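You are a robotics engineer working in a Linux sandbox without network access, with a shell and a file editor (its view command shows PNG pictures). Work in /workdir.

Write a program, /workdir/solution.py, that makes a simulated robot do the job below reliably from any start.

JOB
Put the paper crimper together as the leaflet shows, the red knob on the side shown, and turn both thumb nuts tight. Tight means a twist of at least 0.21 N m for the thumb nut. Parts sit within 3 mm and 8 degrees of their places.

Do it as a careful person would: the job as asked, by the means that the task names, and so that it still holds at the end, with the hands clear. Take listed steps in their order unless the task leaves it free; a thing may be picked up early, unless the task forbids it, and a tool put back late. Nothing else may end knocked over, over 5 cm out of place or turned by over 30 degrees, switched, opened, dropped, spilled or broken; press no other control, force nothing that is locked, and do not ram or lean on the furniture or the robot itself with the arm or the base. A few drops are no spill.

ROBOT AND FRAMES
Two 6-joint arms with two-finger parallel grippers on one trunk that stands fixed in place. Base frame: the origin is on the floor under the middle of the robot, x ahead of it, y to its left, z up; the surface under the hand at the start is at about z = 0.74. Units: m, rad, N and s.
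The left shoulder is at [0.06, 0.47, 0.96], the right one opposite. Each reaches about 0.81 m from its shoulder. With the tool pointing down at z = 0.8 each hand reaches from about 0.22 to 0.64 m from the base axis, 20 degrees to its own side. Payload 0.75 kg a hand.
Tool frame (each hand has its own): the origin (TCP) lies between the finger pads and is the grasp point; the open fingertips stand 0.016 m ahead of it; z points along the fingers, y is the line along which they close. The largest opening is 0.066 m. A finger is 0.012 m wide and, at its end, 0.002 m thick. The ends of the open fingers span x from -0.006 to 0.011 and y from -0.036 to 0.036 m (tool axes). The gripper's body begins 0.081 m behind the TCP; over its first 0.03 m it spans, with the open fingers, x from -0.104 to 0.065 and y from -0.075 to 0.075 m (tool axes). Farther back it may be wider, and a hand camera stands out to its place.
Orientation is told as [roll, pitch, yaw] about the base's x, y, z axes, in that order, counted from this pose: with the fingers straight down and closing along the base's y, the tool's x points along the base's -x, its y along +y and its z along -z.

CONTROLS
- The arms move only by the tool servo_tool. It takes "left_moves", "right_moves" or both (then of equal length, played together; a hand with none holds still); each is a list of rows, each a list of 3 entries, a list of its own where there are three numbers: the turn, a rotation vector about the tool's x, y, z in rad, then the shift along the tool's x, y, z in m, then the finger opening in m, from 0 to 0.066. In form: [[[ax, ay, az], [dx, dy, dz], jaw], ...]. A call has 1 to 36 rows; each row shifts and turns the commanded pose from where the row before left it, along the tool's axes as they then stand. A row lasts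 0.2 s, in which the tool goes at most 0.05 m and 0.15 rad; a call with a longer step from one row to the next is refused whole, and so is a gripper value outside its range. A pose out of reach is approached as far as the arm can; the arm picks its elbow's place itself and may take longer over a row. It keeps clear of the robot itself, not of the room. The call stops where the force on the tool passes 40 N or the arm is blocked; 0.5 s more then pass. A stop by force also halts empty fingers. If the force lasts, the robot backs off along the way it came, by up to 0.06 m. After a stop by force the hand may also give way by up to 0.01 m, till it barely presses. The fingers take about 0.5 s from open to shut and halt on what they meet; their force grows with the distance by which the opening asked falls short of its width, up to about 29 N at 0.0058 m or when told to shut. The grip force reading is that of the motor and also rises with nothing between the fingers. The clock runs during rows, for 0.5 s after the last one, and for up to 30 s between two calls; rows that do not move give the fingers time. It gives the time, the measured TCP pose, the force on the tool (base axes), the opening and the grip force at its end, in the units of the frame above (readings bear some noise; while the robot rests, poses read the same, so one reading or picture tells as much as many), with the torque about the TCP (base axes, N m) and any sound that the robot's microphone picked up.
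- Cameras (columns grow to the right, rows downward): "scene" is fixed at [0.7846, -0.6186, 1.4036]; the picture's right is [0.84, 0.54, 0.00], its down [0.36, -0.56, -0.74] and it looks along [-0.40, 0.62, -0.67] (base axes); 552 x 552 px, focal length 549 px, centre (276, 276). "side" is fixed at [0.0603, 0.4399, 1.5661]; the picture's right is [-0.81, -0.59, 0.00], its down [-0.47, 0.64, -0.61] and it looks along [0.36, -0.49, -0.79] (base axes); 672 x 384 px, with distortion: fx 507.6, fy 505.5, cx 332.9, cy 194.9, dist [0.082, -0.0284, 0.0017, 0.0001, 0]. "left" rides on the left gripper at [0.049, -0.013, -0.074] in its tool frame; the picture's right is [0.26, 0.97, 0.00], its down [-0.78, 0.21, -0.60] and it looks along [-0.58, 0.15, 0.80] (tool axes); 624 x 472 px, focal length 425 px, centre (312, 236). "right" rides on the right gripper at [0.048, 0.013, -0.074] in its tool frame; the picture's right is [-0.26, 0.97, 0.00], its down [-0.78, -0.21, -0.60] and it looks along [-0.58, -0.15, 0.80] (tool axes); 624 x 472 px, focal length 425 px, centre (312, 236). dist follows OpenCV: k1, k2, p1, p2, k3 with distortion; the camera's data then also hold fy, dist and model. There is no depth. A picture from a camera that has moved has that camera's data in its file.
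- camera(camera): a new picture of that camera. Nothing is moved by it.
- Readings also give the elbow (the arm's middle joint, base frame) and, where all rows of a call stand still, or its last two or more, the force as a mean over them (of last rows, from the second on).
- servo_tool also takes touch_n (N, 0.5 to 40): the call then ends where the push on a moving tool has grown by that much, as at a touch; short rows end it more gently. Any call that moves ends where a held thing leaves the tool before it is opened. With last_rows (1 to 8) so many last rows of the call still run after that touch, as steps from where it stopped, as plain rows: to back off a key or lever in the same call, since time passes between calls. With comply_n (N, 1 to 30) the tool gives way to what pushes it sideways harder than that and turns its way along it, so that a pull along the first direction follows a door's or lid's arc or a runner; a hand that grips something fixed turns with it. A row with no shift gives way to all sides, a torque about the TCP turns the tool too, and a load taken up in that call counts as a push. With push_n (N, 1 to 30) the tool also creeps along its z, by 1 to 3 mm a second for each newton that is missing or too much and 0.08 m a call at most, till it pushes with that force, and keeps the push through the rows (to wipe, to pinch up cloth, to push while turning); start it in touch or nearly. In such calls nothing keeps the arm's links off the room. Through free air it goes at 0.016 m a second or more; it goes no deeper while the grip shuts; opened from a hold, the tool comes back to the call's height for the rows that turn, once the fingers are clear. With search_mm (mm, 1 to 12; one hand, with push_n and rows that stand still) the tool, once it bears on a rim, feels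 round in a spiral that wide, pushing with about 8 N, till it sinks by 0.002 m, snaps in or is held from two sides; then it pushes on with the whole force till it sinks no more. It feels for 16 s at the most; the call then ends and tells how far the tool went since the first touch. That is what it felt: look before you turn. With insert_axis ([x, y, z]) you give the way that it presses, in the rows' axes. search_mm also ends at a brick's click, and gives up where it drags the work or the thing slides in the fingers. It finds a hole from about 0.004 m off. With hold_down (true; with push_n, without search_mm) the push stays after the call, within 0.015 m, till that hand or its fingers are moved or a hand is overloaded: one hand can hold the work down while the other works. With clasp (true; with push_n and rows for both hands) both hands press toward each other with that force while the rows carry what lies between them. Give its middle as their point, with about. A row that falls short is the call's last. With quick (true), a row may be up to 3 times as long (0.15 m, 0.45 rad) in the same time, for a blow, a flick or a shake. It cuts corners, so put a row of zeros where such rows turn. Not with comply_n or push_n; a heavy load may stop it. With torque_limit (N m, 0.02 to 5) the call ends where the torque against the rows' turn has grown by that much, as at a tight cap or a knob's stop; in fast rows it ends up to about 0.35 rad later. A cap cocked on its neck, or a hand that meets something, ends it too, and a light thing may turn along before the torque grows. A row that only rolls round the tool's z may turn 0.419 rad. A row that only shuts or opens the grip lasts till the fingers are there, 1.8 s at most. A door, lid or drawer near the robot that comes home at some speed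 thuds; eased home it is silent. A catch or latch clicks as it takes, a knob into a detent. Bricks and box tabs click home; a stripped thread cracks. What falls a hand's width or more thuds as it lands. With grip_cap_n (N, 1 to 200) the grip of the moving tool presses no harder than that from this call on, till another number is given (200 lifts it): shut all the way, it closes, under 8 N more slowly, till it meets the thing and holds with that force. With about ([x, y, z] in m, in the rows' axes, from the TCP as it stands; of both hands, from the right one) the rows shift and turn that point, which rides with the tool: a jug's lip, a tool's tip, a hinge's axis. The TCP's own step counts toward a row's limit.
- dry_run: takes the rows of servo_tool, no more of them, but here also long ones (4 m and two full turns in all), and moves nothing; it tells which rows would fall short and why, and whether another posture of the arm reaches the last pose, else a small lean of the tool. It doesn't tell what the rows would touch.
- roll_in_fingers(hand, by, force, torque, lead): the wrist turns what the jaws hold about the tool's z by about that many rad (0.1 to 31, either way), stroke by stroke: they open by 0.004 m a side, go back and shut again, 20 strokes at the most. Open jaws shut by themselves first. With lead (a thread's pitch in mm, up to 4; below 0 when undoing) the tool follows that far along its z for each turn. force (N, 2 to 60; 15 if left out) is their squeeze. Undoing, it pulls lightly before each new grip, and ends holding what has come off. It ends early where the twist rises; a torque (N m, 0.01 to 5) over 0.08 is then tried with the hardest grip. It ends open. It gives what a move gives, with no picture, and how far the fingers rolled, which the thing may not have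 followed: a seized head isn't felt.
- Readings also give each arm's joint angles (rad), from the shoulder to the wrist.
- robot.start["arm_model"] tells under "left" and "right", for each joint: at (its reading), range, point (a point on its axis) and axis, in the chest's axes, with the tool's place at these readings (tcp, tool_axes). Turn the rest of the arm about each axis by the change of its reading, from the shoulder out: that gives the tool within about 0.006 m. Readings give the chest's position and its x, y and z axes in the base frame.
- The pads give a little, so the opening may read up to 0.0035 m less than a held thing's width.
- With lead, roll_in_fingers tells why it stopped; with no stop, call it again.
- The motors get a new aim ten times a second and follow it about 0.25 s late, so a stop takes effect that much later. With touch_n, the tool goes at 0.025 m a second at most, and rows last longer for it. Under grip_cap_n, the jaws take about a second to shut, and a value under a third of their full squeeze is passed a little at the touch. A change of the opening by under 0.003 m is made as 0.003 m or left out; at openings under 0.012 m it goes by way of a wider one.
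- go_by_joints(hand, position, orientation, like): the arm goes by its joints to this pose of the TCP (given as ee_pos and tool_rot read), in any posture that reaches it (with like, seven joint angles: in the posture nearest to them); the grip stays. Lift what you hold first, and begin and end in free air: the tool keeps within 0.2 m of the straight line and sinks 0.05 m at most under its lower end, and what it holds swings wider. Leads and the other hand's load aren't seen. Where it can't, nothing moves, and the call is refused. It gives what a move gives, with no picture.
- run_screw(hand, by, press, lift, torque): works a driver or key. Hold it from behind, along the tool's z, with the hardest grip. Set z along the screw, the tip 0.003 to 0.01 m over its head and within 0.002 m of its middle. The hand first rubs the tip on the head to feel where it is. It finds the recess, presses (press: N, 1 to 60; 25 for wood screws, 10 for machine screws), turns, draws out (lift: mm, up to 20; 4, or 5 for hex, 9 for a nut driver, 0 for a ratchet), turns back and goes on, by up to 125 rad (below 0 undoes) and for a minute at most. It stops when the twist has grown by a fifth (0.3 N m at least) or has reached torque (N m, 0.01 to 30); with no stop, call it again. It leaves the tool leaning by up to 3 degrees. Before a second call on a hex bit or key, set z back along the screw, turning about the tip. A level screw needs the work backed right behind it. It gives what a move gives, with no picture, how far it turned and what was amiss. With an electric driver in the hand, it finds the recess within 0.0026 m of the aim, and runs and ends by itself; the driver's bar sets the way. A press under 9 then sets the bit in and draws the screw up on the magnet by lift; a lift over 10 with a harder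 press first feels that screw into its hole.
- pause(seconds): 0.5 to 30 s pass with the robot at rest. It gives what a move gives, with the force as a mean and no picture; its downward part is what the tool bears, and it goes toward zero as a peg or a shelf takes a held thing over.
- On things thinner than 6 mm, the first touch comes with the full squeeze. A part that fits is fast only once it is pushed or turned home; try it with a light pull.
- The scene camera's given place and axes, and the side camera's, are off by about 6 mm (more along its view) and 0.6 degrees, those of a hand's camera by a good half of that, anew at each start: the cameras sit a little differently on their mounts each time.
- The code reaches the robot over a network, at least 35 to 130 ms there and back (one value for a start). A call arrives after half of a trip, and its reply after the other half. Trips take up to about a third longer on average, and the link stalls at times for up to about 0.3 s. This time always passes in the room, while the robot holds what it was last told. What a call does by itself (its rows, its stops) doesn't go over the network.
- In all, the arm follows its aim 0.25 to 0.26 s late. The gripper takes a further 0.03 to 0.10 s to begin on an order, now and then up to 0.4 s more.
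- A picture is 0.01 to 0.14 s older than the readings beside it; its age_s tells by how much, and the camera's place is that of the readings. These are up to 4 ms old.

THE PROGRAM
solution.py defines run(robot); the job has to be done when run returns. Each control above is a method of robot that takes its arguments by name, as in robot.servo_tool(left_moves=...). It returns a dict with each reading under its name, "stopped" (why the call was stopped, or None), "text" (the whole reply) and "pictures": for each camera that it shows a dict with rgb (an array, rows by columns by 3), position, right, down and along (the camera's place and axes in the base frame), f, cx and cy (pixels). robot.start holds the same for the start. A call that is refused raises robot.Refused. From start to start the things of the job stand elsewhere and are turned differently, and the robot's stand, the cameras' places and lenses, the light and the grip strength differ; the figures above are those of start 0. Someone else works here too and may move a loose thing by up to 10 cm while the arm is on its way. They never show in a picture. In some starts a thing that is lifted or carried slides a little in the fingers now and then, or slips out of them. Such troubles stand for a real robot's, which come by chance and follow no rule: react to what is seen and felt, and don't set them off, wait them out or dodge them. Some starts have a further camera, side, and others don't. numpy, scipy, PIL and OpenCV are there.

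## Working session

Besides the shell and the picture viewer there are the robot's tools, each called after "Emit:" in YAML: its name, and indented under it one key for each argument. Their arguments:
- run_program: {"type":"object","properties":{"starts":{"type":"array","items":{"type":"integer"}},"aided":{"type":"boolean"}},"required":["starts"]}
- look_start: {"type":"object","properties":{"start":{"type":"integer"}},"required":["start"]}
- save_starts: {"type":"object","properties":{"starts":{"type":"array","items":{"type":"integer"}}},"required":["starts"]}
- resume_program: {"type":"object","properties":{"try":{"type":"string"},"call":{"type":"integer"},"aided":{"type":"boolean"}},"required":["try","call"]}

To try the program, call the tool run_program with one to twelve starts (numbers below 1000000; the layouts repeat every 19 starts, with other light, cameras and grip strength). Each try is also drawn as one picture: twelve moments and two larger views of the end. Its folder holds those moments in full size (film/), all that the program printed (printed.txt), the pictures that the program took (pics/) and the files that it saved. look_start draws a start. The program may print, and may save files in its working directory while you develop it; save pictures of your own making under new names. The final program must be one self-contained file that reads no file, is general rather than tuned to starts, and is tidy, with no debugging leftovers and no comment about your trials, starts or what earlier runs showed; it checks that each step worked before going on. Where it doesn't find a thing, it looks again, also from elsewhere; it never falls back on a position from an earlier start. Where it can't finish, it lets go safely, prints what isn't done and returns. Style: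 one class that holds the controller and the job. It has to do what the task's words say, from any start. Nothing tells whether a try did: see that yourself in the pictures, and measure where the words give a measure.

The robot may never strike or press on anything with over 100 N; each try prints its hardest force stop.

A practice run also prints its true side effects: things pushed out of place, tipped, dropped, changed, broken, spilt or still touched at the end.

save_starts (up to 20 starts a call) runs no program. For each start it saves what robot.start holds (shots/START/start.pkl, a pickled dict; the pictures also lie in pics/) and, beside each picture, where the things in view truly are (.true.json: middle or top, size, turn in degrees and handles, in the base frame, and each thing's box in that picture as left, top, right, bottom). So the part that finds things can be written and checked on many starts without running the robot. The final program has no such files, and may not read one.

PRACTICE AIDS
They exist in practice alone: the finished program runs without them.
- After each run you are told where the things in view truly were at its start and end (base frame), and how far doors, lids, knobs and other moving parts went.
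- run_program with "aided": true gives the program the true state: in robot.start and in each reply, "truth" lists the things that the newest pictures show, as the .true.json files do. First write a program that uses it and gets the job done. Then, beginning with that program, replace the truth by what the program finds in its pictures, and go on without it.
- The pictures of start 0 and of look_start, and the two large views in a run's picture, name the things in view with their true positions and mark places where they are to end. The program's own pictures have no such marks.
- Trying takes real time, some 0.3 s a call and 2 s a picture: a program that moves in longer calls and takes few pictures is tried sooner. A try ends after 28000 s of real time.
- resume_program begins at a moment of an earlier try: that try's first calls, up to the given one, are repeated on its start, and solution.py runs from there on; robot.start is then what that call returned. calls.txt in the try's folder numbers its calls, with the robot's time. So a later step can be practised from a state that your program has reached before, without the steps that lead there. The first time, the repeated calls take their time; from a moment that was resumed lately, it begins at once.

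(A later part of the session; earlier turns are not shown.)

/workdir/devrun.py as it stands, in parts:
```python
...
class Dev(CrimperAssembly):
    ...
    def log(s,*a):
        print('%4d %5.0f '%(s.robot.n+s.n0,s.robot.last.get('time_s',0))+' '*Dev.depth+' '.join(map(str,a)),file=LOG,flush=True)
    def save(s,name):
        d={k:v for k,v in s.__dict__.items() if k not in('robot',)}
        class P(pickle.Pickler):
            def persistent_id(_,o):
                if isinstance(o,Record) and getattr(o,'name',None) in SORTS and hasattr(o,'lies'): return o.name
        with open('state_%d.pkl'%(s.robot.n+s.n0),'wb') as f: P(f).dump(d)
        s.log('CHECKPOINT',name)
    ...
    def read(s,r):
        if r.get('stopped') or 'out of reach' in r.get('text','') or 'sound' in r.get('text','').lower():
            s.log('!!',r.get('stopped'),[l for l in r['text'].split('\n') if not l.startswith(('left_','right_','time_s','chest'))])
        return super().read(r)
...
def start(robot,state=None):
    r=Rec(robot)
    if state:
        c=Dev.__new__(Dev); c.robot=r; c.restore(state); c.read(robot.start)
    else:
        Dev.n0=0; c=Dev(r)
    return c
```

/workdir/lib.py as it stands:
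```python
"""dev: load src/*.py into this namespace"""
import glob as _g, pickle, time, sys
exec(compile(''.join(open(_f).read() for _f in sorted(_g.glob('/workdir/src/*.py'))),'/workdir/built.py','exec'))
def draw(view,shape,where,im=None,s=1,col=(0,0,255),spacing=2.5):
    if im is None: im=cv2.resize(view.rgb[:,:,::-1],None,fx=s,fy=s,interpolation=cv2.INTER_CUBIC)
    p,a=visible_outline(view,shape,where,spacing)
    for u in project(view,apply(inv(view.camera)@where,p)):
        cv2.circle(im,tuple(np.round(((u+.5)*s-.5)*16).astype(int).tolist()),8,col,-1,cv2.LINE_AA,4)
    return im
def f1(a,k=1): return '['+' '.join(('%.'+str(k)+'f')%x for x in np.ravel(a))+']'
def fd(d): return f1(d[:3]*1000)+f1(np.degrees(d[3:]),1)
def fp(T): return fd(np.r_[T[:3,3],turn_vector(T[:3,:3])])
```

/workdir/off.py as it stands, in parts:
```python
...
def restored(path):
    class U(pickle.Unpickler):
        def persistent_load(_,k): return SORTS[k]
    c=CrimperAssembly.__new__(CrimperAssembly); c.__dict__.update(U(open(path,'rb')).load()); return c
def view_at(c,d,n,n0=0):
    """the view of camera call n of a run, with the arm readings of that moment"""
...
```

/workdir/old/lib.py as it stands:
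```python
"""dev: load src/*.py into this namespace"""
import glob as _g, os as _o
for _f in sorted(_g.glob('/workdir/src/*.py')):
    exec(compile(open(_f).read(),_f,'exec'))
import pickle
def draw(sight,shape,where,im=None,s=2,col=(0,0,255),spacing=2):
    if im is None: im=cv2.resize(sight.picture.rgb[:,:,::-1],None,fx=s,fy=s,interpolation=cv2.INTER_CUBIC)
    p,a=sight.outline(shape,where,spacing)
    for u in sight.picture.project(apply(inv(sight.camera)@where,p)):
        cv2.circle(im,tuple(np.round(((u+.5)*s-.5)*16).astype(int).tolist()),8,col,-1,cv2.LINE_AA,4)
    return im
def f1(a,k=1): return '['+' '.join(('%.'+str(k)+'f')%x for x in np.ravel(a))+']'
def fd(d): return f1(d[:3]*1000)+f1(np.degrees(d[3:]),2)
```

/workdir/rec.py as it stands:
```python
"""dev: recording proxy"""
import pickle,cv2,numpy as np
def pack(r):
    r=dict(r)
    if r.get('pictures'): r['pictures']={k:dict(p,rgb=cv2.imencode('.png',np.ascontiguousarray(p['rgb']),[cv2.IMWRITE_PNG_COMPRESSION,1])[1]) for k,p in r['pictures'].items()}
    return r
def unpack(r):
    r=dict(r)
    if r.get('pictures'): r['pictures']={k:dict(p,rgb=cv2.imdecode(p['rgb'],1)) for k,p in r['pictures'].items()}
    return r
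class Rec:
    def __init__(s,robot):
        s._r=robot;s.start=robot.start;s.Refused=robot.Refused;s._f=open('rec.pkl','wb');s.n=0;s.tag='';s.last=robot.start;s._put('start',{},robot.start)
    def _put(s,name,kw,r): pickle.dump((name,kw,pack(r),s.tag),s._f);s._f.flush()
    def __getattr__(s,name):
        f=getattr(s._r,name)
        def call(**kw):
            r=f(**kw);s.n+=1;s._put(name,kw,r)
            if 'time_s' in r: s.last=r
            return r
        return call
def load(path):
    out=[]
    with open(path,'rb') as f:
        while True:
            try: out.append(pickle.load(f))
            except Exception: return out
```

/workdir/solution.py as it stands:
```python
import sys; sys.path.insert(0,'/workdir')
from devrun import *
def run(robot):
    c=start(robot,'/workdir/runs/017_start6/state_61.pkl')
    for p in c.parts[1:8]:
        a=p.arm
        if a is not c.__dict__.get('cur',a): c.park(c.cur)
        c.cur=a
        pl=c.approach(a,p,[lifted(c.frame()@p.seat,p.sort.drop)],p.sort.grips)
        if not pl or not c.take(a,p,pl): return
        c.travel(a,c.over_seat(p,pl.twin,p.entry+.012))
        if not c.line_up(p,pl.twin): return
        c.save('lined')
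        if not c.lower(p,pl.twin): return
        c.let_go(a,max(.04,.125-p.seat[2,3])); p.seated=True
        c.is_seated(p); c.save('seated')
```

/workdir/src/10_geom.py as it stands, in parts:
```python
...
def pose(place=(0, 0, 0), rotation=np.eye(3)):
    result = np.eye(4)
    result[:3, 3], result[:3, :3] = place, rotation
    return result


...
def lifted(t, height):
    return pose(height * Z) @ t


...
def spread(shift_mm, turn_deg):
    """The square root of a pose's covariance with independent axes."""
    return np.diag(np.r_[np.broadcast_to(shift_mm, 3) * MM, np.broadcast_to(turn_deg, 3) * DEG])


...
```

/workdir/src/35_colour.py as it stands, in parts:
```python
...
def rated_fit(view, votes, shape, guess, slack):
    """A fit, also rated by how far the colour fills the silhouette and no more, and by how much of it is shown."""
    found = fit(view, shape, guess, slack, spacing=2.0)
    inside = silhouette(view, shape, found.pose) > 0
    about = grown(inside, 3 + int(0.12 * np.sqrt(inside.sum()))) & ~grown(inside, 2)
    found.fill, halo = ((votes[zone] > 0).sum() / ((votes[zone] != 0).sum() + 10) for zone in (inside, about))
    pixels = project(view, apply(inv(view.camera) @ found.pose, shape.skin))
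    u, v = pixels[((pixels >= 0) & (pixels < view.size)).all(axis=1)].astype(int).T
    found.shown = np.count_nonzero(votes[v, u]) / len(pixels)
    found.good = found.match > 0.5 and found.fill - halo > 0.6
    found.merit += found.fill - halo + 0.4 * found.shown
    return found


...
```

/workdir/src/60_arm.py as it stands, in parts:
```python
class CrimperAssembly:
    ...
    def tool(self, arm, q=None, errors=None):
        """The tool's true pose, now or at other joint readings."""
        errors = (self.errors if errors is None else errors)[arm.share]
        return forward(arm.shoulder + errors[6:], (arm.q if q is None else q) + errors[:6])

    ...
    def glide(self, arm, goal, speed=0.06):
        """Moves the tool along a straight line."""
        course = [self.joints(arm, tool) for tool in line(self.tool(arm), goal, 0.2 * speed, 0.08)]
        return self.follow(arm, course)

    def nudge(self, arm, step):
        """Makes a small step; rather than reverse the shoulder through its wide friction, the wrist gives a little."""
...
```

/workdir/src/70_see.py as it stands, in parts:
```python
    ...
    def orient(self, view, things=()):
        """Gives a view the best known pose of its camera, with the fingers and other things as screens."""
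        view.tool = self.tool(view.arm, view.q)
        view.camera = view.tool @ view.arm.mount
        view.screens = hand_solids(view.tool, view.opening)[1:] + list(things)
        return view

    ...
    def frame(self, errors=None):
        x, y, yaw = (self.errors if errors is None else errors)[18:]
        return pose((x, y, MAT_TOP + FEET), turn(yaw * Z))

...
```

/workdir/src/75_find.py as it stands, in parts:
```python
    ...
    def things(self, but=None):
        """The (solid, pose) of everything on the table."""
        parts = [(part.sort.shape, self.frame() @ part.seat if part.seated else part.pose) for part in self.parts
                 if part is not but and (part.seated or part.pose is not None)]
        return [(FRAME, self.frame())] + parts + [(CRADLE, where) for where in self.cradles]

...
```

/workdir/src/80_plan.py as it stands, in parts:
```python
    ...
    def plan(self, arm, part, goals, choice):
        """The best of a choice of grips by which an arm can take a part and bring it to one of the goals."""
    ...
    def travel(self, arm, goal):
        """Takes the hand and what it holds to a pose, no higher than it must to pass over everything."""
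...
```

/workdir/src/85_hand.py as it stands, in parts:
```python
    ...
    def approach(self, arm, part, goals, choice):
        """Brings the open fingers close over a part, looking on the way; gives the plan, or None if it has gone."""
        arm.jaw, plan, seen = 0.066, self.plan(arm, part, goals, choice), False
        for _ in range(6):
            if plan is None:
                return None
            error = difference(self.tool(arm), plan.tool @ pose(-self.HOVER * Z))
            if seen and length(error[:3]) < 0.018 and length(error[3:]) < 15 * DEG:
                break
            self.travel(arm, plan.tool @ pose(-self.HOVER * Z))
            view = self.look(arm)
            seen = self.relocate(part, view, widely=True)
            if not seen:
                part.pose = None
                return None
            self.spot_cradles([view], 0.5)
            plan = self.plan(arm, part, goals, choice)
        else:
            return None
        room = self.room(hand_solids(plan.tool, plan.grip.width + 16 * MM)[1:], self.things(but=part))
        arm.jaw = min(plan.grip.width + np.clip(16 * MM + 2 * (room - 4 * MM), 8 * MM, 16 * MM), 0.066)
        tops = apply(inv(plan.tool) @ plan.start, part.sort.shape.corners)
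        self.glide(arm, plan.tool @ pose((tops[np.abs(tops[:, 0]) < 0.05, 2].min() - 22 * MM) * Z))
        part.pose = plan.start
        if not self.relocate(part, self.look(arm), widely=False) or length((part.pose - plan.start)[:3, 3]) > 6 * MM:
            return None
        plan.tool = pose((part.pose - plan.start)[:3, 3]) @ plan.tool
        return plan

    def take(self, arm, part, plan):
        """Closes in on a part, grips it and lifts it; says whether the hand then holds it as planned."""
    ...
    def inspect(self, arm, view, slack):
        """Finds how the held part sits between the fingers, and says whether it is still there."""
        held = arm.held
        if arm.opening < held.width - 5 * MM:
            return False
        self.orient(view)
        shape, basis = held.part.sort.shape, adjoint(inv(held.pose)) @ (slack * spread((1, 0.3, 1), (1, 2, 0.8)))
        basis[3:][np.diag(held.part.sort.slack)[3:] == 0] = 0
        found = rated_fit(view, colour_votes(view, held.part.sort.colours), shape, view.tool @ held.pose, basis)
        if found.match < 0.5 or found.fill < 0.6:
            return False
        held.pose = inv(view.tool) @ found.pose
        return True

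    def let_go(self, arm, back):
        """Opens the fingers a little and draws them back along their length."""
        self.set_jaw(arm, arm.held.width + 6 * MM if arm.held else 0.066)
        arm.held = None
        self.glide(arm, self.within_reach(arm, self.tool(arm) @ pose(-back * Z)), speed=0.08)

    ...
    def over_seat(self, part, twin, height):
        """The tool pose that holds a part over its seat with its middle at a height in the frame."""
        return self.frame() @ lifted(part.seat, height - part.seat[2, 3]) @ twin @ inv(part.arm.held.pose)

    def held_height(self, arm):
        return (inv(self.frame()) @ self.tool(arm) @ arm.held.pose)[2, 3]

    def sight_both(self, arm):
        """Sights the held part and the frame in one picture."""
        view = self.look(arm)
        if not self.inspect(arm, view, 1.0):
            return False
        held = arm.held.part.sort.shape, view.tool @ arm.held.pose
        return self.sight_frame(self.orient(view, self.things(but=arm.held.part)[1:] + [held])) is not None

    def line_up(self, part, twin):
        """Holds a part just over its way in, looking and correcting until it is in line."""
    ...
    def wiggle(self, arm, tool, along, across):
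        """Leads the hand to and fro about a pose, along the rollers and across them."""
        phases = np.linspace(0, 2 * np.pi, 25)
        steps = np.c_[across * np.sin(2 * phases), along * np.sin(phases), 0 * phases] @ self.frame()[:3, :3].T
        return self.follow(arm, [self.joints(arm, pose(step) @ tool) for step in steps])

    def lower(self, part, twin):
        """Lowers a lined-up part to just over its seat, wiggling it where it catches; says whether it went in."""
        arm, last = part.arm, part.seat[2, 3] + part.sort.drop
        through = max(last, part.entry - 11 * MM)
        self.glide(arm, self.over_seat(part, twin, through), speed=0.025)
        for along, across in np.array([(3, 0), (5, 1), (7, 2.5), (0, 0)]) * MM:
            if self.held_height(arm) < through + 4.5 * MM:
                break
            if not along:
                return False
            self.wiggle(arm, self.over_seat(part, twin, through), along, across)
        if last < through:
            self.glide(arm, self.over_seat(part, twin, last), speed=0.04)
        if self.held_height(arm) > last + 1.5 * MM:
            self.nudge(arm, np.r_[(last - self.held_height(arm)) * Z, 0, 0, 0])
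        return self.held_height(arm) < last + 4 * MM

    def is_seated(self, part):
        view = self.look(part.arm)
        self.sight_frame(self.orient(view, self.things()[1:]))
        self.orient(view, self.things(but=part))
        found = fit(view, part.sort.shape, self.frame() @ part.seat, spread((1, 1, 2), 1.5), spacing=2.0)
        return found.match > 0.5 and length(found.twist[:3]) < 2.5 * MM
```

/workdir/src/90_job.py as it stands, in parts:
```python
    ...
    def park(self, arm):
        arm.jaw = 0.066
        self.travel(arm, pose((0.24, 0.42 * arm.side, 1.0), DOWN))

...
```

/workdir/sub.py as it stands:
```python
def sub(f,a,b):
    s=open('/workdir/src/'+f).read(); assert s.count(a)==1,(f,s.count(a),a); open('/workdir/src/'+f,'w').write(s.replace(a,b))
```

View /workdir/v/a.png

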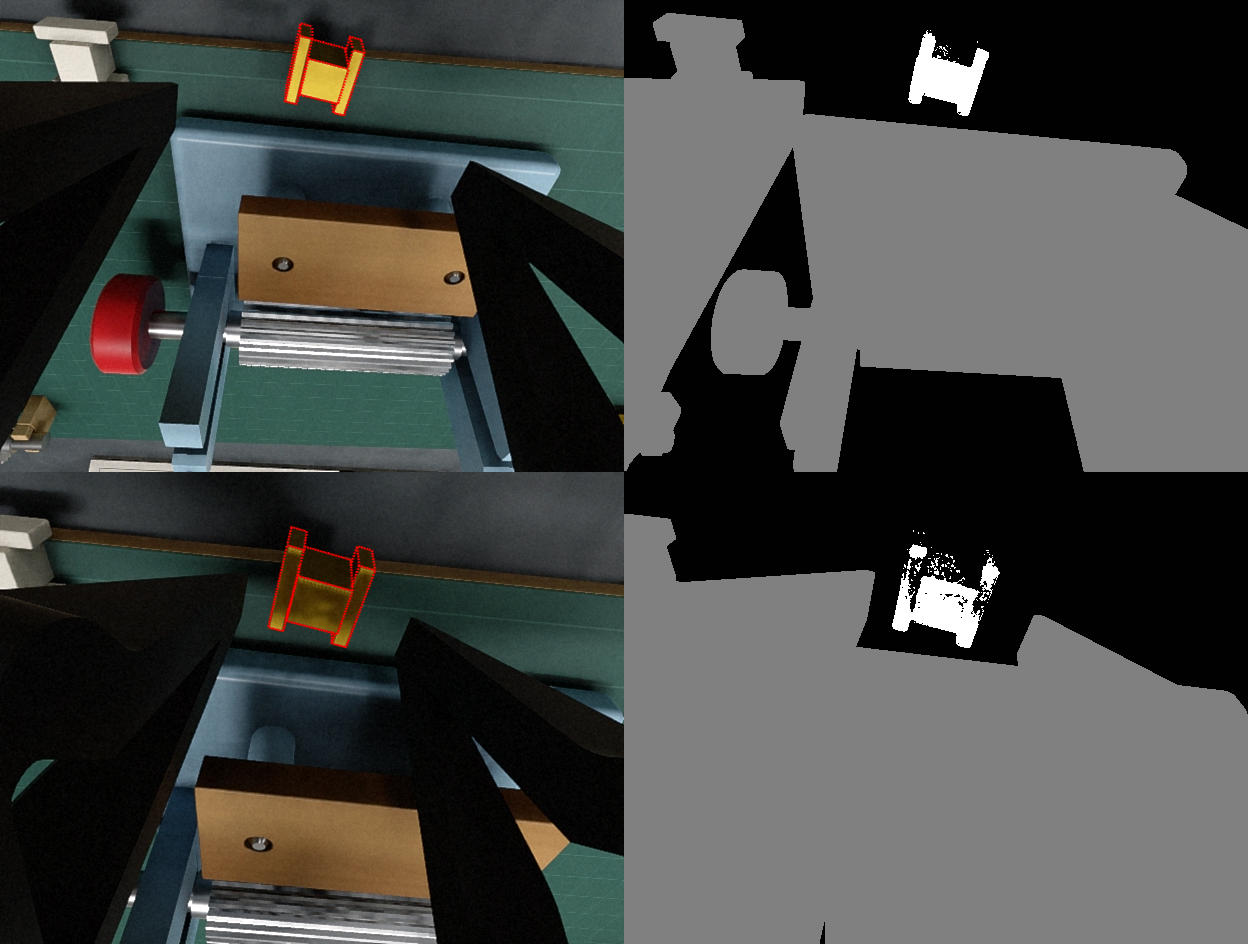

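```bash
cd /workdir && cat > t2.py <<'EOF'
from sub import sub
sub('35_colour.py','found.match > 0.5 and found.fill - halo > 0.6','found.match > 0.5 and 1.5 * found.match + found.fill - halo > 1.4')
sub('85_hand.py','if found.match < 0.5 or found.fill < 0.6:','if found.match < 0.45 or 1.5 * found.match + found.fill < 1.25:')
EOF
./py t2.py
sed -i "s#017_start6/state_61#018_start6/state_81#; s/parts\[1:8\]/parts[2:8]/" solution.py
```

```text
(no output)
```

Emit:
resume_program:
  try: "018_start6"
  call: 81

```text
start 6: the program ran to its end; ended at 246 s after 82 calls; force stops 0; side effects: crimper idler is still touched; picture: runs/019_start6/film.png
truly, at the start (base frame, m): roller with red knob middle [0.519, -0.3, 0.777], turned -90.0 degrees; plain roller middle [0.604, -0.285, 0.777], turned -90.0 degrees; brass spacer block middle [0.332, -0.039, 0.758], turned -100.0 degrees; nylon pressure block middle [0.334, -0.118, 0.757], turned 180.0 degrees; brass spacer block middle [0.363, -0.282, 0.758], turned -43.0 degrees; nylon pressure block middle [0.349, 0.13, 0.757], turned -60.0 degrees; crimper bridge middle [0.6, 0.235, 0.761], turned -90.0 degrees; feed plate middle [0.505, 0.285, 0.762], turned -90.0 degrees; thumb nut middle [0.353, 0.347, 0.756], turned -125.0 degrees; thumb nut middle [0.385, -0.382, 0.756], turned -8.0 degrees; crimper frame middle [0.518, -0.025, 0.808], turned -90.0 degrees; crimper project board middle [0.5, -0.025, 0.759], turned -90.0 degrees
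truly, at the end (base frame, m): roller with red knob middle [0.437, -0.035, 0.791], turned -92.0 degrees; plain roller middle [0.437, -0.019, 0.836], turned -92.0 degrees; brass spacer block middle [0.439, 0.038, 0.806], turned -92.0 degrees; nylon pressure block middle [0.334, -0.118, 0.757], turned 180.0 degrees; brass spacer block middle [0.435, -0.078, 0.807], turned -92.0 degrees; nylon pressure block middle [0.349, 0.13, 0.757], turned -60.0 degrees; crimper bridge middle [0.6, 0.235, 0.761], turned -90.0 degrees; feed plate middle [0.383, -0.019, 0.797], turned -92.0 degrees; thumb nut middle [0.353, 0.347, 0.756], turned -125.0 degrees; thumb nut middle [0.385, -0.382, 0.756], turned -8.0 degrees; crimper frame middle [0.419, -0.02, 0.808], turned -92.0 degrees; crimper project board middle [0.5, -0.025, 0.759], turned -90.0 degrees; crimper leaflet middle [0.837, -0.023, 0.873], turned -93.0 degrees
```

```bash
cd /workdir && ./lg 6 . | tail -70; cat runs/019_start6/calls.txt | tail -3
```

```text
 108   178 is_seated brass.l -> True 
 108   178 CHECKPOINT seated
 109   183 travel l [240 420 1000] -> True [0.5 -0.1 -1.5][-0.2 0.0 0.2]
 109   183 >approach r brass.r  
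 109   183  plan r brass.r   -> plan c-0.00 lean 3>0 at [366 -280 758] 
 110   186  travel r [365 -278 832] -> True [0.6 0.9 -1.4][-0.0 0.2 -0.2]
 111   186  relocate brass.r  -> True [366.5 -278.2 757.7][-2.5 -1.9 47.3]
 111   186  plan r brass.r   -> plan c-0.00 lean 3>0 at [367 -278 758] 
 112   188  glide r [367 -275 789] -> True [-1.2 0.1 -0.7][-0.1 -0.0 0.0]
 113   188  relocate brass.r  -> True [366.7 -278.0 757.0][0.5 -0.5 47.8]
 113   188 approach r brass.r   -> plan c-0.00 lean 3>0 at [367 -278 758] 
 113   188 >take r brass.r plan c-0.00 lean 3>0 at [367 -278 758]
 114   190  glide r [368 -275 772] -> True [-1.5 -1.1 0.1][-0.0 0.1 0.0]
 115   190  settle r [368 -275 772] 0.0012 -> True [0.3 0.3 1.5][0.4 -0.3 -0.4]
 116   191  set_jaw r 0 -> True 19.9
 117   192  glide r [368 -276 805] -> True [-0.0 -0.3 2.6][0.2 0.0 -0.2]
 118   192  inspect r  2.5000 -> True [2.5 -0.4 14.2][-0.1 179.2 2.3]
 118   192 take r brass.r plan c-0.00 lean 3>0 at [367 -278 758] -> True 
 119   197 travel r [437 -75 879] -> True [1.0 -0.3 -1.4][-0.1 0.1 -0.2]
 120   197  inspect r  1.0000 -> True [2.5 -0.3 14.5][0.6 -179.8 -2.3]
 120   197  sight_frame  -> m0.71 n298 [0.6 0.1 0.4][0.1 -0.0 -0.1] 
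 123   200  settle r [437 -75 871] 0.0006 -> False [-1.0 -0.1 -0.4][0.4 -0.5 0.1]
 124   200  inspect r  1.0000 -> True [2.3 -0.5 14.8][0.9 -179.5 -2.9]
 124   200  sight_frame  -> m0.70 n311 [-0.0 0.1 0.2][0.0 -0.0 -0.0] 
 127   202  settle r [437 -75 871] 0.0006 -> False [1.1 -0.6 0.1][1.1 -0.9 -0.2]
 128   202  inspect r  1.0000 -> True [2.3 -0.5 15.0][1.2 -179.5 -3.2]
 128   202  sight_frame  -> m0.69 n319 [-0.2 -0.1 -0.2][-0.0 0.0 -0.0] 
 131   205  settle r [437 -75 871] 0.0006 -> False [-0.5 -0.4 0.2][1.0 -1.0 0.0]
 131   205 line_up brass.r [0 0 0] -> True 
 131   205 CHECKPOINT lined
 132   206  glide r [437 -75 857] -> True [-0.8 -0.3 -5.9][-0.5 0.1 -0.1]
 133   212  wiggle r [437 -75 857] 0.0030 0.0000 -> True [-0.2 0.8 -1.3][-0.4 0.2 -0.2]
 134   213  glide r [437 -75 826] -> True [-0.6 0.4 -0.6][-0.1 0.2 -0.1]
 134   213 lower brass.r [0 0 0] -> True 
 135   215  set_jaw r 0.0269 -> True 26.9
 136   216  glide r [437 -78 896] -> True [0.7 -1.1 0.6][0.0 -0.2 -0.0]
 136   216 let_go r 0.0697 -> None 
 137   216  sight_frame  -> m0.70 n382 [-0.1 0.1 0.1][0.0 -0.0 -0.0] 
 137   216 is_seated brass.r -> True 
 137   216 CHECKPOINT seated
 137   216 >approach r plain.r  
 137   216  plan r plain.r   -> plan c0.04 lean 0>8 at [606 -280 777] 
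 138   222  travel r [606 -284 846] -> True [-1.5 1.2 -2.6][0.1 0.2 0.0]
 139   222  relocate plain.r  -> True [605.5 -279.9 775.3][-0.2 -0.0 0.8]
 139   222  plan r plain.r   -> plan c0.04 lean 0>8 at [605 -280 775] 
 140   225  glide r [606 -283 812] -> True [-2.0 1.0 -1.3][-0.1 0.3 -0.1]
 141   225  relocate plain.r  -> True [605.9 -279.2 775.4][-0.4 -0.0 0.7]
 141   225 approach r plain.r   -> plan c0.04 lean 0>8 at [605 -280 775] 
 141   225 >take r plain.r plan c0.04 lean 0>8 at [605 -280 775]
 142   226  glide r [606 -283 784] -> True [-1.4 0.4 -2.0][-0.1 0.3 -0.3]
 144   228  settle r [606 -283 784] 0.0012 -> True [0.1 -0.7 0.3][0.2 -0.2 0.0]
 145   229  set_jaw r 0 -> True 29.3
 146   230  glide r [606 -282 820] -> True [0.0 0.1 7.0][-0.1 -0.4 -0.2]
 147   230  inspect r  2.5000 -> True [2.6 0.0 9.1][-126.8 -127.2 0.6]
 147   230 take r plain.r plan c0.04 lean 0>8 at [605 -280 775] -> True 
 148   235 travel r [434 -19 873] -> True [0.9 1.3 3.5][0.1 -0.3 0.0]
 149   235  inspect r  1.0000 -> True [2.3 -0.3 9.9][127.5 127.0 0.1]
 149   235  sight_frame  -> m0.83 n93 [-0.2 0.0 -0.3][-0.0 0.0 -0.0] 
 152   237  settle r [435 -19 865] 0.0006 -> False [1.5 -1.4 2.1][0.2 -0.5 0.0]
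 153   237  inspect r  1.0000 -> True [2.3 -0.4 10.1][127.5 126.9 0.2]
 153   237  sight_frame  -> m0.81 n109 [0.1 -0.1 -0.2][-0.0 -0.0 -0.0] 
 156   240  settle r [435 -19 865] 0.0006 -> False [-0.9 0.2 0.6][0.5 -0.4 0.2]
 157   240  inspect r  1.0000 -> True [2.3 -0.4 10.2][127.4 126.9 0.2]
 157   240  sight_frame  -> m0.87 n113 [-0.0 -0.1 -0.1][-0.0 0.0 -0.0] 
 160   243  settle r [435 -19 865] 0.0006 -> False [-0.8 -0.0 -0.3][0.7 -0.5 -0.1]
 160   243 line_up plain.r [0 0 0] -> True 
 160   243 CHECKPOINT lined
 161   244  glide r [435 -19 851] -> True [0.0 -0.6 -1.7][-0.1 0.2 -0.0]
 162   245  glide r [435 -19 831] -> True [-0.8 -1.0 -13.2][-0.8 0.6 0.7]
 163   246 lower plain.r [0 0 0] -> False 
161 243.8 s servo_tool
162 245.0 s servo_tool
163 245.7 s servo_tool
```

```bash
cd /workdir && ls runs/019_start6/film | tail -5; ./lg 6 . | head -42 | tail -32
```

```text
07_186s.png
08_197s.png
09_225s.png
10_237s.png
11_246s.png
  86   158 >take l brass.l plan c0.01 lean 5>5 at [331 -37 757]
  87   159  glide l [333 -36 772] -> True [-0.2 0.0 -1.4][0.2 0.0 -0.0]
  87   159  settle l [333 -36 772] 0.0012 -> True [-0.2 0.0 -1.4][0.2 0.0 -0.0]
  88   160  set_jaw l 0 -> True 19.9
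  89   161  glide l [334 -37 808] -> True [-0.2 -0.5 0.0][0.1 0.1 -0.2]
  90   161  inspect l  2.5000 -> True [4.1 0.1 15.0][-0.1 -175.7 1.1]
  90   161 take l brass.l plan c0.01 lean 5>5 at [331 -37 757] -> True 
  91   165 travel l [439 42 881] -> True [-0.4 -2.2 -1.0][0.2 0.0 -0.1]
  92   165  inspect l  1.0000 -> True [3.9 0.1 15.7][-0.1 -175.3 1.2]
  92   165  sight_frame  -> m0.87 n238 [0.2 -0.6 0.5][-0.1 -0.1 0.0] 
  95   168  settle l [439 42 872] 0.0006 -> False [1.0 -0.5 2.4][-0.4 -0.4 0.0]
  96   168  inspect l  1.0000 -> True [3.8 0.2 15.9][-0.4 -175.2 1.7]
  96   168  sight_frame  -> m0.84 n249 [0.1 0.0 -0.1][-0.0 -0.0 -0.0] 
  99   170  settle l [439 42 872] 0.0006 -> False [-0.4 1.0 1.7][-0.8 -0.6 0.1]
 100   170  inspect l  1.0000 -> True [3.7 0.3 16.1][-0.5 -175.2 1.8]
 100   170  sight_frame  -> m0.85 n258 [0.1 -0.1 0.0][-0.0 -0.0 -0.0] 
 103   173  settle l [439 42 873] 0.0006 -> False [0.9 -0.3 1.3][-1.0 -1.0 -0.0]
 103   173 line_up brass.l [0 0 0] -> True 
 103   173 CHECKPOINT lined
 104   174  glide l [439 42 859] -> True [-0.2 -0.9 -2.5][-0.1 0.0 0.1]
 105   176  glide l [439 42 827] -> True [-0.1 -1.0 -0.7][-0.0 0.0 0.1]
 105   176 lower brass.l [0 0 0] -> True 
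 106   177  set_jaw l 0.0269 -> True 26.9
 107   178  glide l [433 45 896] -> True [-0.7 -1.2 -2.2][0.1 0.1 -0.1]
 107   178 let_go l 0.0697 -> None 
 108   178  sight_frame  -> m0.83 n326 [-0.4 0.1 -0.1][0.0 0.0 -0.0] 
 108   178 is_seated brass.l -> True 
 108   178 CHECKPOINT seated
 109   183 travel l [240 420 1000] -> True [0.5 -0.1 -1.5][-0.2 0.0 0.2]
 109   183 >approach r brass.r  
 109   183  plan r brass.r   -> plan c-0.00 lean 3>0 at [366 -280 758] 
 110   186  travel r [365 -278 832] -> True [0.6 0.9 -1.4][-0.0 0.2 -0.2]
```

View /workdir/runs/019_start6/film.png

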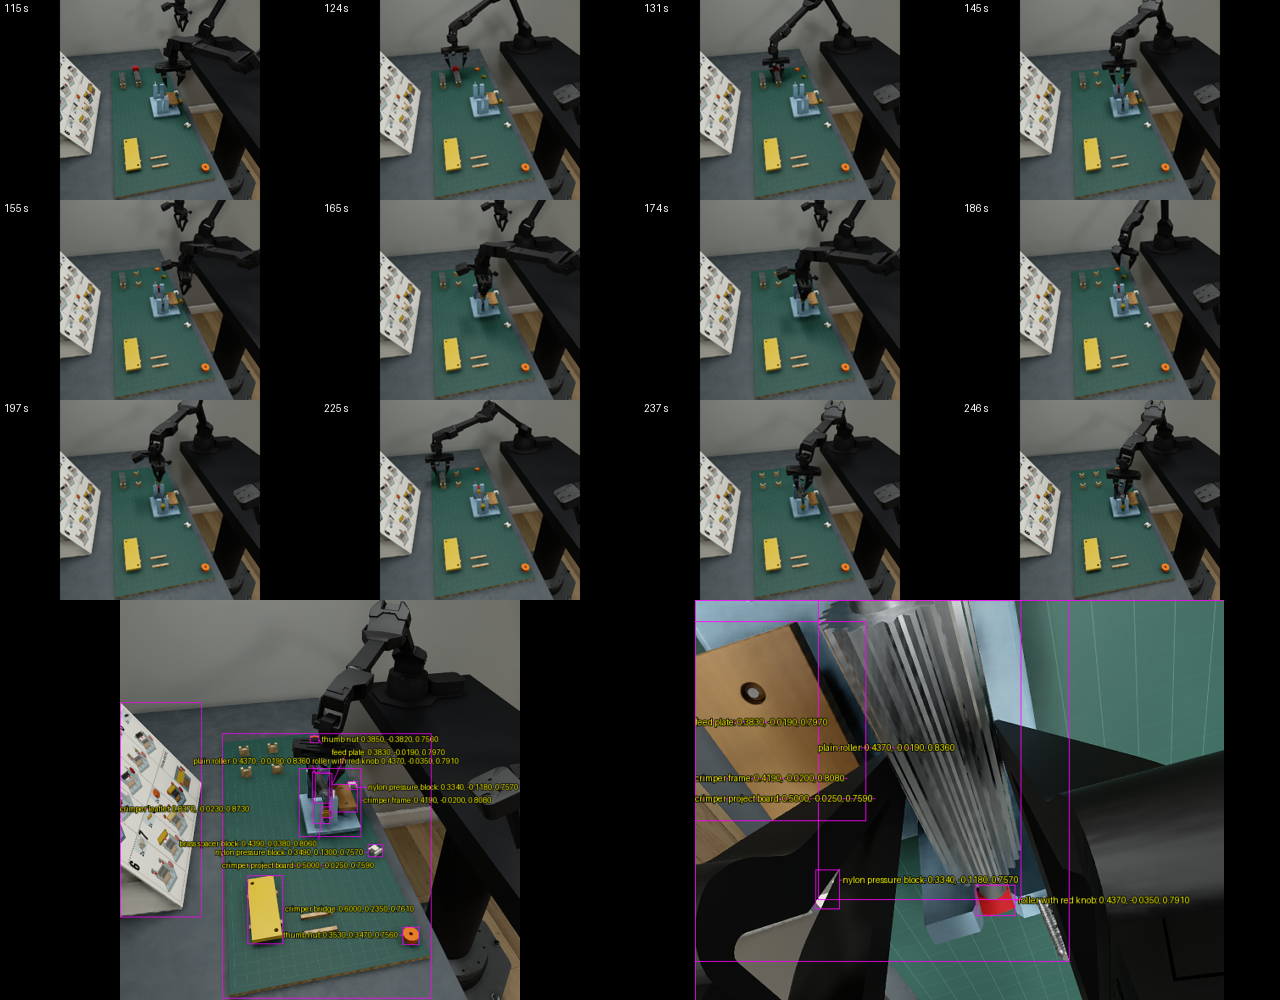

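```bash
cd /workdir && cat > solution.py <<'EOF'
import sys; sys.path.insert(0,'/workdir')
from devrun import *
def run(robot):
    c=start(robot,'/workdir/runs/019_start6/state_160.pkl')
    p=c.parts[4]; a=p.arm
    now=inv(c.frame()@p.seat)@c.tool(a)@a.held.pose
    twin=max(p.sort.twins,key=lambda t:np.trace(t[:3,:3].T@now[:3,:3]))
    c.log(fp(c.frame()))
    for h in (98,94,91,88,85,82,79,76,73,70.6):
        c.glide(a,c.over_seat(p,twin,h*MM),speed=.025)
        c.log(h,fp(inv(c.frame())@c.tool(a)@a.held.pose@inv(twin)), f1((a.q-a.aim)*1000,0))
        if c.held_height(a)>h*MM+7*MM:
            c.sight_both(a); c.log(fp(c.frame()))
            c.log(h,fp(inv(c.frame())@c.tool(a)@a.held.pose@inv(twin)))
            c.wiggle(a,c.over_seat(p,twin,h*MM),3*MM,0)
    c.sight_both(a)
EOF
```

```text
(no output)
```

Emit:
resume_program:
  try: "019_start6"
  call: 160

```text
start 6: the program ran to its end; ended at 251 s after 11 calls; force stops 0; side effects: crimper idler is still touched; picture: runs/020_start6/film.png
truly, at the start (base frame, m): roller with red knob middle [0.519, -0.3, 0.777], turned -90.0 degrees; plain roller middle [0.604, -0.285, 0.777], turned -90.0 degrees; brass spacer block middle [0.332, -0.039, 0.758], turned -100.0 degrees; nylon pressure block middle [0.334, -0.118, 0.757], turned 180.0 degrees; brass spacer block middle [0.363, -0.282, 0.758], turned -43.0 degrees; nylon pressure block middle [0.349, 0.13, 0.757], turned -60.0 degrees; crimper bridge middle [0.6, 0.235, 0.761], turned -90.0 degrees; feed plate middle [0.505, 0.285, 0.762], turned -90.0 degrees; thumb nut middle [0.353, 0.347, 0.756], turned -125.0 degrees; thumb nut middle [0.385, -0.382, 0.756], turned -8.0 degrees; crimper frame middle [0.518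, -0.025, 0.808], turned -90.0 degrees; crimper project board middle [0.5, -0.025, 0.759], turned -90.0 degrees
truly, at the end (base frame, m): roller with red knob middle [0.436, -0.035, 0.791], turned -92.0 degrees; plain roller middle [0.437, -0.02, 0.823], turned -92.0 degrees; brass spacer block middle [0.439, 0.038, 0.806], turned -92.0 degrees; nylon pressure block middle [0.334, -0.118, 0.757], turned 180.0 degrees; brass spacer block middle [0.435, -0.078, 0.808], turned -92.0 degrees; nylon pressure block middle [0.349, 0.13, 0.757], turned -60.0 degrees; crimper bridge middle [0.6, 0.235, 0.761], turned -90.0 degrees; feed plate middle [0.383, -0.019, 0.797], turned -92.0 degrees; thumb nut middle [0.353, 0.347, 0.756], turned -125.0 degrees; thumb nut middle [0.385, -0.382, 0.756], turned -8.0 degrees; crimper frame middle [0.419, -0.02, 0.808], turned -92.0 degrees; crimper project board middle [0.5, -0.025, 0.759], turned -90.0 degrees; crimper leaflet middle [0.837, -0.023, 0.873], turned -93.0 degrees
```

```bash
cd /workdir && ./lg 6 . | grep -v glide
```

```text
/workdir/runs/020_start6
 160   243 [435.6 -16.6 749.9][0.0 0.0 -1.1]
 161   244 98 [-1.1 -0.2 92.4][-0.4 0.2 0.1] [-4 63 1 1 1 -3]
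 162   244 94 [-0.8 -0.2 90.8][-0.2 -0.0 0.1] [-2 56 8 -1 -4 -2]
 163   245 91 [-0.9 -0.2 90.9][0.0 0.1 0.2] [-1 52 21 -0 -7 -5]
 164   246 88 [0.6 0.4 90.7][0.2 -0.2 -0.1] [-2 5 13 -2 3 -0]
 165   247 85 [-0.4 -0.4 83.3][-0.1 0.1 0.1] [-2 10 2 -0 1 -2]
 166   248 82 [-0.5 -0.1 81.3][0.0 0.1 0.1] [-2 10 3 2 1 -5]
 167   248 79 [-0.3 -0.3 77.1][-0.1 0.3 -0.0] [-3 12 2 5 4 -4]
 168   249 76 [-0.4 -0.1 74.6][-0.1 0.3 -0.1] [-3 16 -3 5 6 -4]
 169   250 73 [0.0 -0.6 72.2][-0.2 -0.0 -0.0] [-3 17 1 -0 4 -3]
 170   251 70.6 [0.2 -0.1 70.5][0.0 -0.2 0.0] [-3 15 6 -5 -3 -1]
 171   251 inspect r  1.0000 -> True [2.3 -0.3 10.0][126.5 126.0 2.2]
 171   251 sight_frame  -> m0.82 n247 [0.2 0.1 -0.3][0.0 -0.0 -0.0] 
```

```bash
cd /workdir && cat > t2.py <<'EOF'
from sub import sub
s=open('src/85_hand.py').read()
a=s.index('    def lower('); b=s.index('    def is_seated')
s=s[:a]+'''    def lower(self, part, twin):
        """Lowers a lined-up part to just over its seat, wiggling it where it catches; says whether it went in."""
        arm, last = part.arm, part.seat[2, 3] + part.sort.drop
        through = max(last, part.entry - 11 * MM)
        for height in np.linspace(through, last, int(np.ceil((through - last) / (13 * MM))) + 1):
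            goal = self.over_seat(part, twin, height)
            self.glide(arm, goal, speed=0.025)
            for along, across in np.array([(3, 0), (5, 1), (7, 2.5)]) * MM:
                if self.held_height(arm) > height + 4.5 * MM:
                    self.wiggle(arm, goal, along, across)
            if self.held_height(arm) > height + 4.5 * MM:
                return False
        if self.held_height(arm) > last + 1.5 * MM:
            self.nudge(arm, np.r_[(last - self.held_height(arm)) * Z, 0, 0, 0])
        return True

'''+s[b:]
open('src/85_hand.py','w').write(s)
EOF
./py t2.py
cat > solution.py <<'EOF'
import sys; sys.path.insert(0,'/workdir')
from devrun import *
def run(robot):
    c=start(robot,'/workdir/runs/019_start6/state_160.pkl')
    for p in c.parts[4:8]:
        a=p.arm
        if a is not c.__dict__.get('cur',a): c.park(c.cur)
        c.cur=a
        if a.held:
            now=inv(c.frame()@p.seat)@c.tool(a)@a.held.pose
            twin=max(p.sort.twins,key=lambda t:np.trace(t[:3,:3].T@now[:3,:3]))
        else:
            pl=c.approach(a,p,[lifted(c.frame()@p.seat,p.sort.drop)],p.sort.grips)
            if not pl or not c.take(a,p,pl): return
            twin=pl.twin
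            c.travel(a,c.over_seat(p,twin,p.entry+.012))
            if not c.line_up(p,twin): return
            c.save('lined')
        if not c.lower(p,twin): return
        c.let_go(a,max(.04,.125-p.seat[2,3])); p.seated=True
        c.is_seated(p); c.save('seated')
EOF
```

```text
(no output)
```

Emit:
resume_program:
  try: "019_start6"
  call: 160

```text
start 6: the program crashed; ended at 328 s after 56 calls; force stops 0; side effects: none; picture: runs/021_start6/film.png
truly, at the start (base frame, m): roller with red knob middle [0.519, -0.3, 0.777], turned -90.0 degrees; plain roller middle [0.604, -0.285, 0.777], turned -90.0 degrees; brass spacer block middle [0.332, -0.039, 0.758], turned -100.0 degrees; nylon pressure block middle [0.334, -0.118, 0.757], turned 180.0 degrees; brass spacer block middle [0.363, -0.282, 0.758], turned -43.0 degrees; nylon pressure block middle [0.349, 0.13, 0.757], turned -60.0 degrees; crimper bridge middle [0.6, 0.235, 0.761], turned -90.0 degrees; feed plate middle [0.505, 0.285, 0.762], turned -90.0 degrees; thumb nut middle [0.353, 0.347, 0.756], turned -125.0 degrees; thumb nut middle [0.385, -0.382, 0.756], turned -8.0 degrees; crimper frame middle [0.518, -0.025, 0.808], turned -90.0 degrees; crimper project board middle [0.5, -0.025, 0.759], turned -90.0 degrees
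truly, at the end (base frame, m): roller with red knob middle [0.437, -0.035, 0.791], turned -92.0 degrees; plain roller middle [0.437, -0.02, 0.823], turned -92.0 degrees; brass spacer block middle [0.439, 0.038, 0.806], turned -92.0 degrees; nylon pressure block middle [0.435, -0.078, 0.838], turned -92.0 degrees; nylon pressure block middle [0.439, 0.038, 0.837], turned -92.0 degrees; crimper bridge middle [0.6, 0.235, 0.761], turned -90.0 degrees; feed plate middle [0.383, -0.019, 0.797], turned -92.0 degrees; thumb nut middle [0.353, 0.347, 0.756], turned -125.0 degrees; thumb nut middle [0.385, -0.382, 0.756], turned -8.0 degrees; crimper project board middle [0.5, -0.025, 0.759], turned -90.0 degrees; crimper frame middle [0.419, -0.02, 0.808], turned -92.0 degrees; crimper leaflet middle [0.837, -0.023, 0.873], turned -93.0 degrees
Traceback (most recent call last):
  File "solution.py", line 13, in run
    pl=c.approach(a,p,[lifted(c.frame()@p.seat,p.sort.drop)],p.sort.grips)
  File "/workdir/devrun.py", line 44, in g
    try: r=f(s,*a,**k)
           ~^^^^^^^^^^
  File "/workdir/built.py", line 980, in approach
ValueError: zero-size array to reduction operation minimum which has no identity
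```

```bash
cd /workdir && ./lg 6 . | grep -v -e 'plan [lr]' -e set_jaw -e '>take' -e 'approach'
```

```text
/workdir/runs/021_start6
 161   244  glide r [435 -19 851] -> True [0.5 -0.1 3.6][0.4 -0.1 -0.0]
 162   245  glide r [435 -19 841] -> True [0.6 -0.2 -2.1][-0.1 -0.1 -0.1]
 163   246  glide r [435 -19 831] -> True [-0.5 -0.3 -1.0][-0.0 0.0 -0.1]
 163   246 lower plain.r [0 0 0] -> True 
 165   249  glide r [427 -19 885] -> True [-0.2 0.2 2.0][-0.2 -0.1 0.0]
 165   249 let_go r 0.0544 -> None 
 166   249  sight_frame  -> m0.75 n235 [-0.3 -0.1 0.1][-0.0 0.0 0.0] 
 166   249 is_seated plain.r -> True 
 166   249 CHECKPOINT seated
 167   254 travel r [240 -420 1000] -> True [-3.8 2.0 -0.2][-0.0 0.0 -0.1]
 168   258  travel l [350 135 831] -> True [-0.5 -1.7 3.1][-0.2 -0.2 -0.1]
 169   258  relocate nylon.l  -> True [345.2 133.6 757.0][-0.0 0.1 30.9]
 170   262  glide l [348 135 787] -> True [0.1 -0.3 -0.4][-0.3 0.1 -0.3]
 171   262  relocate nylon.l  -> True [345.0 133.7 756.8][-0.3 -0.7 30.8]
 172   264  glide l [348 136 771] -> True [0.7 0.3 -1.1][-0.1 -0.0 0.3]
 172   264  settle l [348 136 771] 0.0012 -> True [0.7 0.3 -1.1][-0.1 -0.0 0.3]
 174   266  glide l [347 135 807] -> True [-1.1 -0.0 -0.4][-0.2 0.4 -0.5]
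 175   266  inspect l  2.5000 -> True [1.8 0.2 15.7][-0.0 -179.5 0.0]
 175   266 take l nylon.l plan c0.06 lean 0>0 at [345 134 757] -> True 
 176   270 travel l [438 41 879] -> True [-1.6 -3.1 -1.3][-0.1 0.1 -0.1]
 177   270  inspect l  1.0000 -> True [2.0 0.2 15.4][-0.4 -179.4 -0.3]
 177   270  sight_frame  -> m0.81 n212 [0.4 -0.3 0.1][-0.0 -0.0 -0.0] 
 180   273  settle l [439 41 870] 0.0006 -> False [1.8 -0.5 3.5][-0.5 -0.5 0.2]
 181   273  inspect l  1.0000 -> True [2.1 0.1 15.3][-0.8 -179.1 -0.6]
 181   273  sight_frame  -> m0.81 n200 [0.0 0.2 -0.1][0.0 0.0 -0.0] 
 184   276  settle l [439 41 870] 0.0006 -> False [0.2 -0.1 1.3][-0.3 -0.5 0.2]
 185   276  inspect l  1.0000 -> True [2.0 0.2 15.4][-0.9 -179.5 -0.5]
 185   276  sight_frame  -> m0.81 n198 [-0.1 0.0 0.0][-0.0 0.0 0.0] 
 185   276 line_up nylon.l [0 0 0] -> True 
 185   276 CHECKPOINT lined
 186   278  glide l [439 41 856] -> True [0.1 -0.9 1.7][-0.2 -0.1 -0.2]
 187   278  glide l [439 41 855] -> True [-0.6 0.4 -2.4][0.0 0.0 -0.0]
 188   279 lower nylon.l [0 0 0] -> True 
 190   282  glide l [438 40 894] -> True [1.5 -0.4 -2.3][0.2 -0.1 0.0]
 190   282 let_go l 0.0406 -> None 
 191   282  sight_frame  -> m0.86 n260 [0.3 -0.3 0.3][-0.0 -0.0 0.0] 
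 191   282 is_seated nylon.l -> True 
 191   282 CHECKPOINT seated
 192   286 travel l [240 420 1000] -> True [-0.6 -0.6 -1.4][0.1 0.2 0.0]
 193   290  travel r [334 -110 831] -> True [-1.0 2.3 -1.5][0.1 -0.1 0.0]
 194   290  relocate nylon.r  -> True [334.9 -114.9 759.0][-6.2 -7.9 89.1]
 195   294  glide r [330 -112 789] -> True [-1.6 0.1 -0.6][-0.0 -0.2 0.1]
 196   294  relocate nylon.r  -> True [335.0 -114.8 756.8][0.3 0.1 90.4]
 197   295  glide r [333 -112 771] -> True [1.7 0.7 1.1][-0.1 -0.1 -0.1]
 198   296  settle r [333 -112 771] 0.0012 -> True [0.3 -0.9 1.1][0.1 -0.0 -0.2]
 200   298  glide r [333 -111 805] -> True [0.1 -1.5 3.0][0.3 -0.1 -0.2]
 201   298  inspect r  2.5000 -> True [3.6 -0.2 14.2][-0.1 -178.4 5.3]
 201   298 take r nylon.r plan c0.06 lean 9>0 at [335 -115 759] -> True 
 202   304 travel r [431 -76 878] -> True [-1.7 0.3 -2.7][-0.1 0.2 0.0]
 203   304  inspect r  1.0000 -> True [3.4 -0.3 14.4][0.3 -177.8 6.0]
 203   304  sight_frame  -> m0.70 n366 [0.1 0.2 -0.1][0.0 0.0 0.0] 
 205   306  settle r [432 -76 869] 0.0006 -> True [-0.4 0.2 0.7][0.4 0.0 0.1]
 206   306  inspect r  1.0000 -> True [3.4 -0.3 14.6][0.4 -177.4 6.1]
 206   306  sight_frame  -> m0.68 n351 [0.6 0.4 0.4][0.0 -0.0 0.0] 
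 206   306 line_up nylon.r [0 0 0] -> True 
 206   306 CHECKPOINT lined
 207   308  glide r [432 -76 855] -> True [-0.2 -0.8 -6.9][-0.2 0.1 -0.1]
 208   313  wiggle r [432 -76 855] 0.0030 0.0000 -> True [-0.1 -0.2 -1.6][0.0 -0.1 0.1]
 209   314  glide r [432 -76 854] -> True [-0.1 -0.4 -2.1][-0.0 -0.1 -0.3]
 210   315 lower nylon.r [0 0 0] -> True 
 212   318  glide r [434 -79 894] -> True [-1.4 0.2 1.1][0.1 -0.2 -0.0]
 212   318 let_go r 0.0406 -> None 
 213   318  sight_frame  -> m0.74 n419 [-0.5 -0.0 -0.0][-0.0 0.0 0.0] 
 213   318 is_seated nylon.r -> True 
 213   318 CHECKPOINT seated
 214   324 travel r [240 -420 1000] -> True [-3.5 1.2 1.3][0.0 -0.2 -0.4]
 215   328  travel l [596 257 831] -> True [1.3 -1.0 -1.8][-0.2 0.0 0.2]
 216   328  relocate bridge.l  -> True [595.3 240.6 761.2][0.2 -0.2 0.9]
```

```bash
cd /workdir && cat > t2.py <<'EOF'
from sub import sub
sub('85_hand.py','part.sort.shape.corners)\n        self.glide(arm, plan.tool @ pose((tops[np.abs(tops[:, 0]) < 0.05, 2]','part.sort.shape.skin)\n        self.glide(arm, plan.tool @ pose((tops[np.abs(tops[:, 0]) < 0.06, 2]')
EOF
./py t2.py
cat > t.py <<'EOF'
from off import *
ims=[]
for d,st,n,n0,k in (('019_start6',108,108,81,2),('019_start6',137,137,81,3),('021_start6',166,166,160,4),('021_start6',191,191,160,5),('021_start6',213,213,160,6),('021_start6',213,213,160,4)):
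    d='runs/'+d; c=restored(d+'/state_%d.pkl'%st); v=view_at(c,d,n,n0); p=c.parts[k]
    c.orient(v,c.things(but=p))
    f=fit(v,p.sort.shape,c.frame()@p.seat,spread((1,1,2),1.5),spacing=2.)
    print(p.sort.name,'%.2f'%f.match,f.count,fd(f.twist))
    ims.append(v.rgb[:,:,::-1])
cv2.imwrite('v/a.png',np.vstack([np.hstack(ims[1:3]),np.hstack(ims[3:5])]))
EOF
./py t.py
sed -i "s#019_start6/state_160#021_start6/state_213#; s/parts\[4:8\]/parts[7:8]/" solution.py
```

```text
brass block 0.85 80 [-0.1 0.3 0.1][-0.2 0.1 -0.2]
brass block 0.77 91 [0.2 -0.5 0.3][0.0 0.1 -0.0]
plain roller 0.71 299 [0.5 -0.8 0.3][-0.7 0.1 -0.2]
nylon block 0.73 211 [1.0 0.8 -0.2][0.3 0.3 0.6]
nylon block 0.77 215 [0.1 0.7 1.9][-0.5 0.4 -0.0]
plain roller 0.76 309 [-0.3 0.4 1.0][-0.8 -0.1 -0.1]
```

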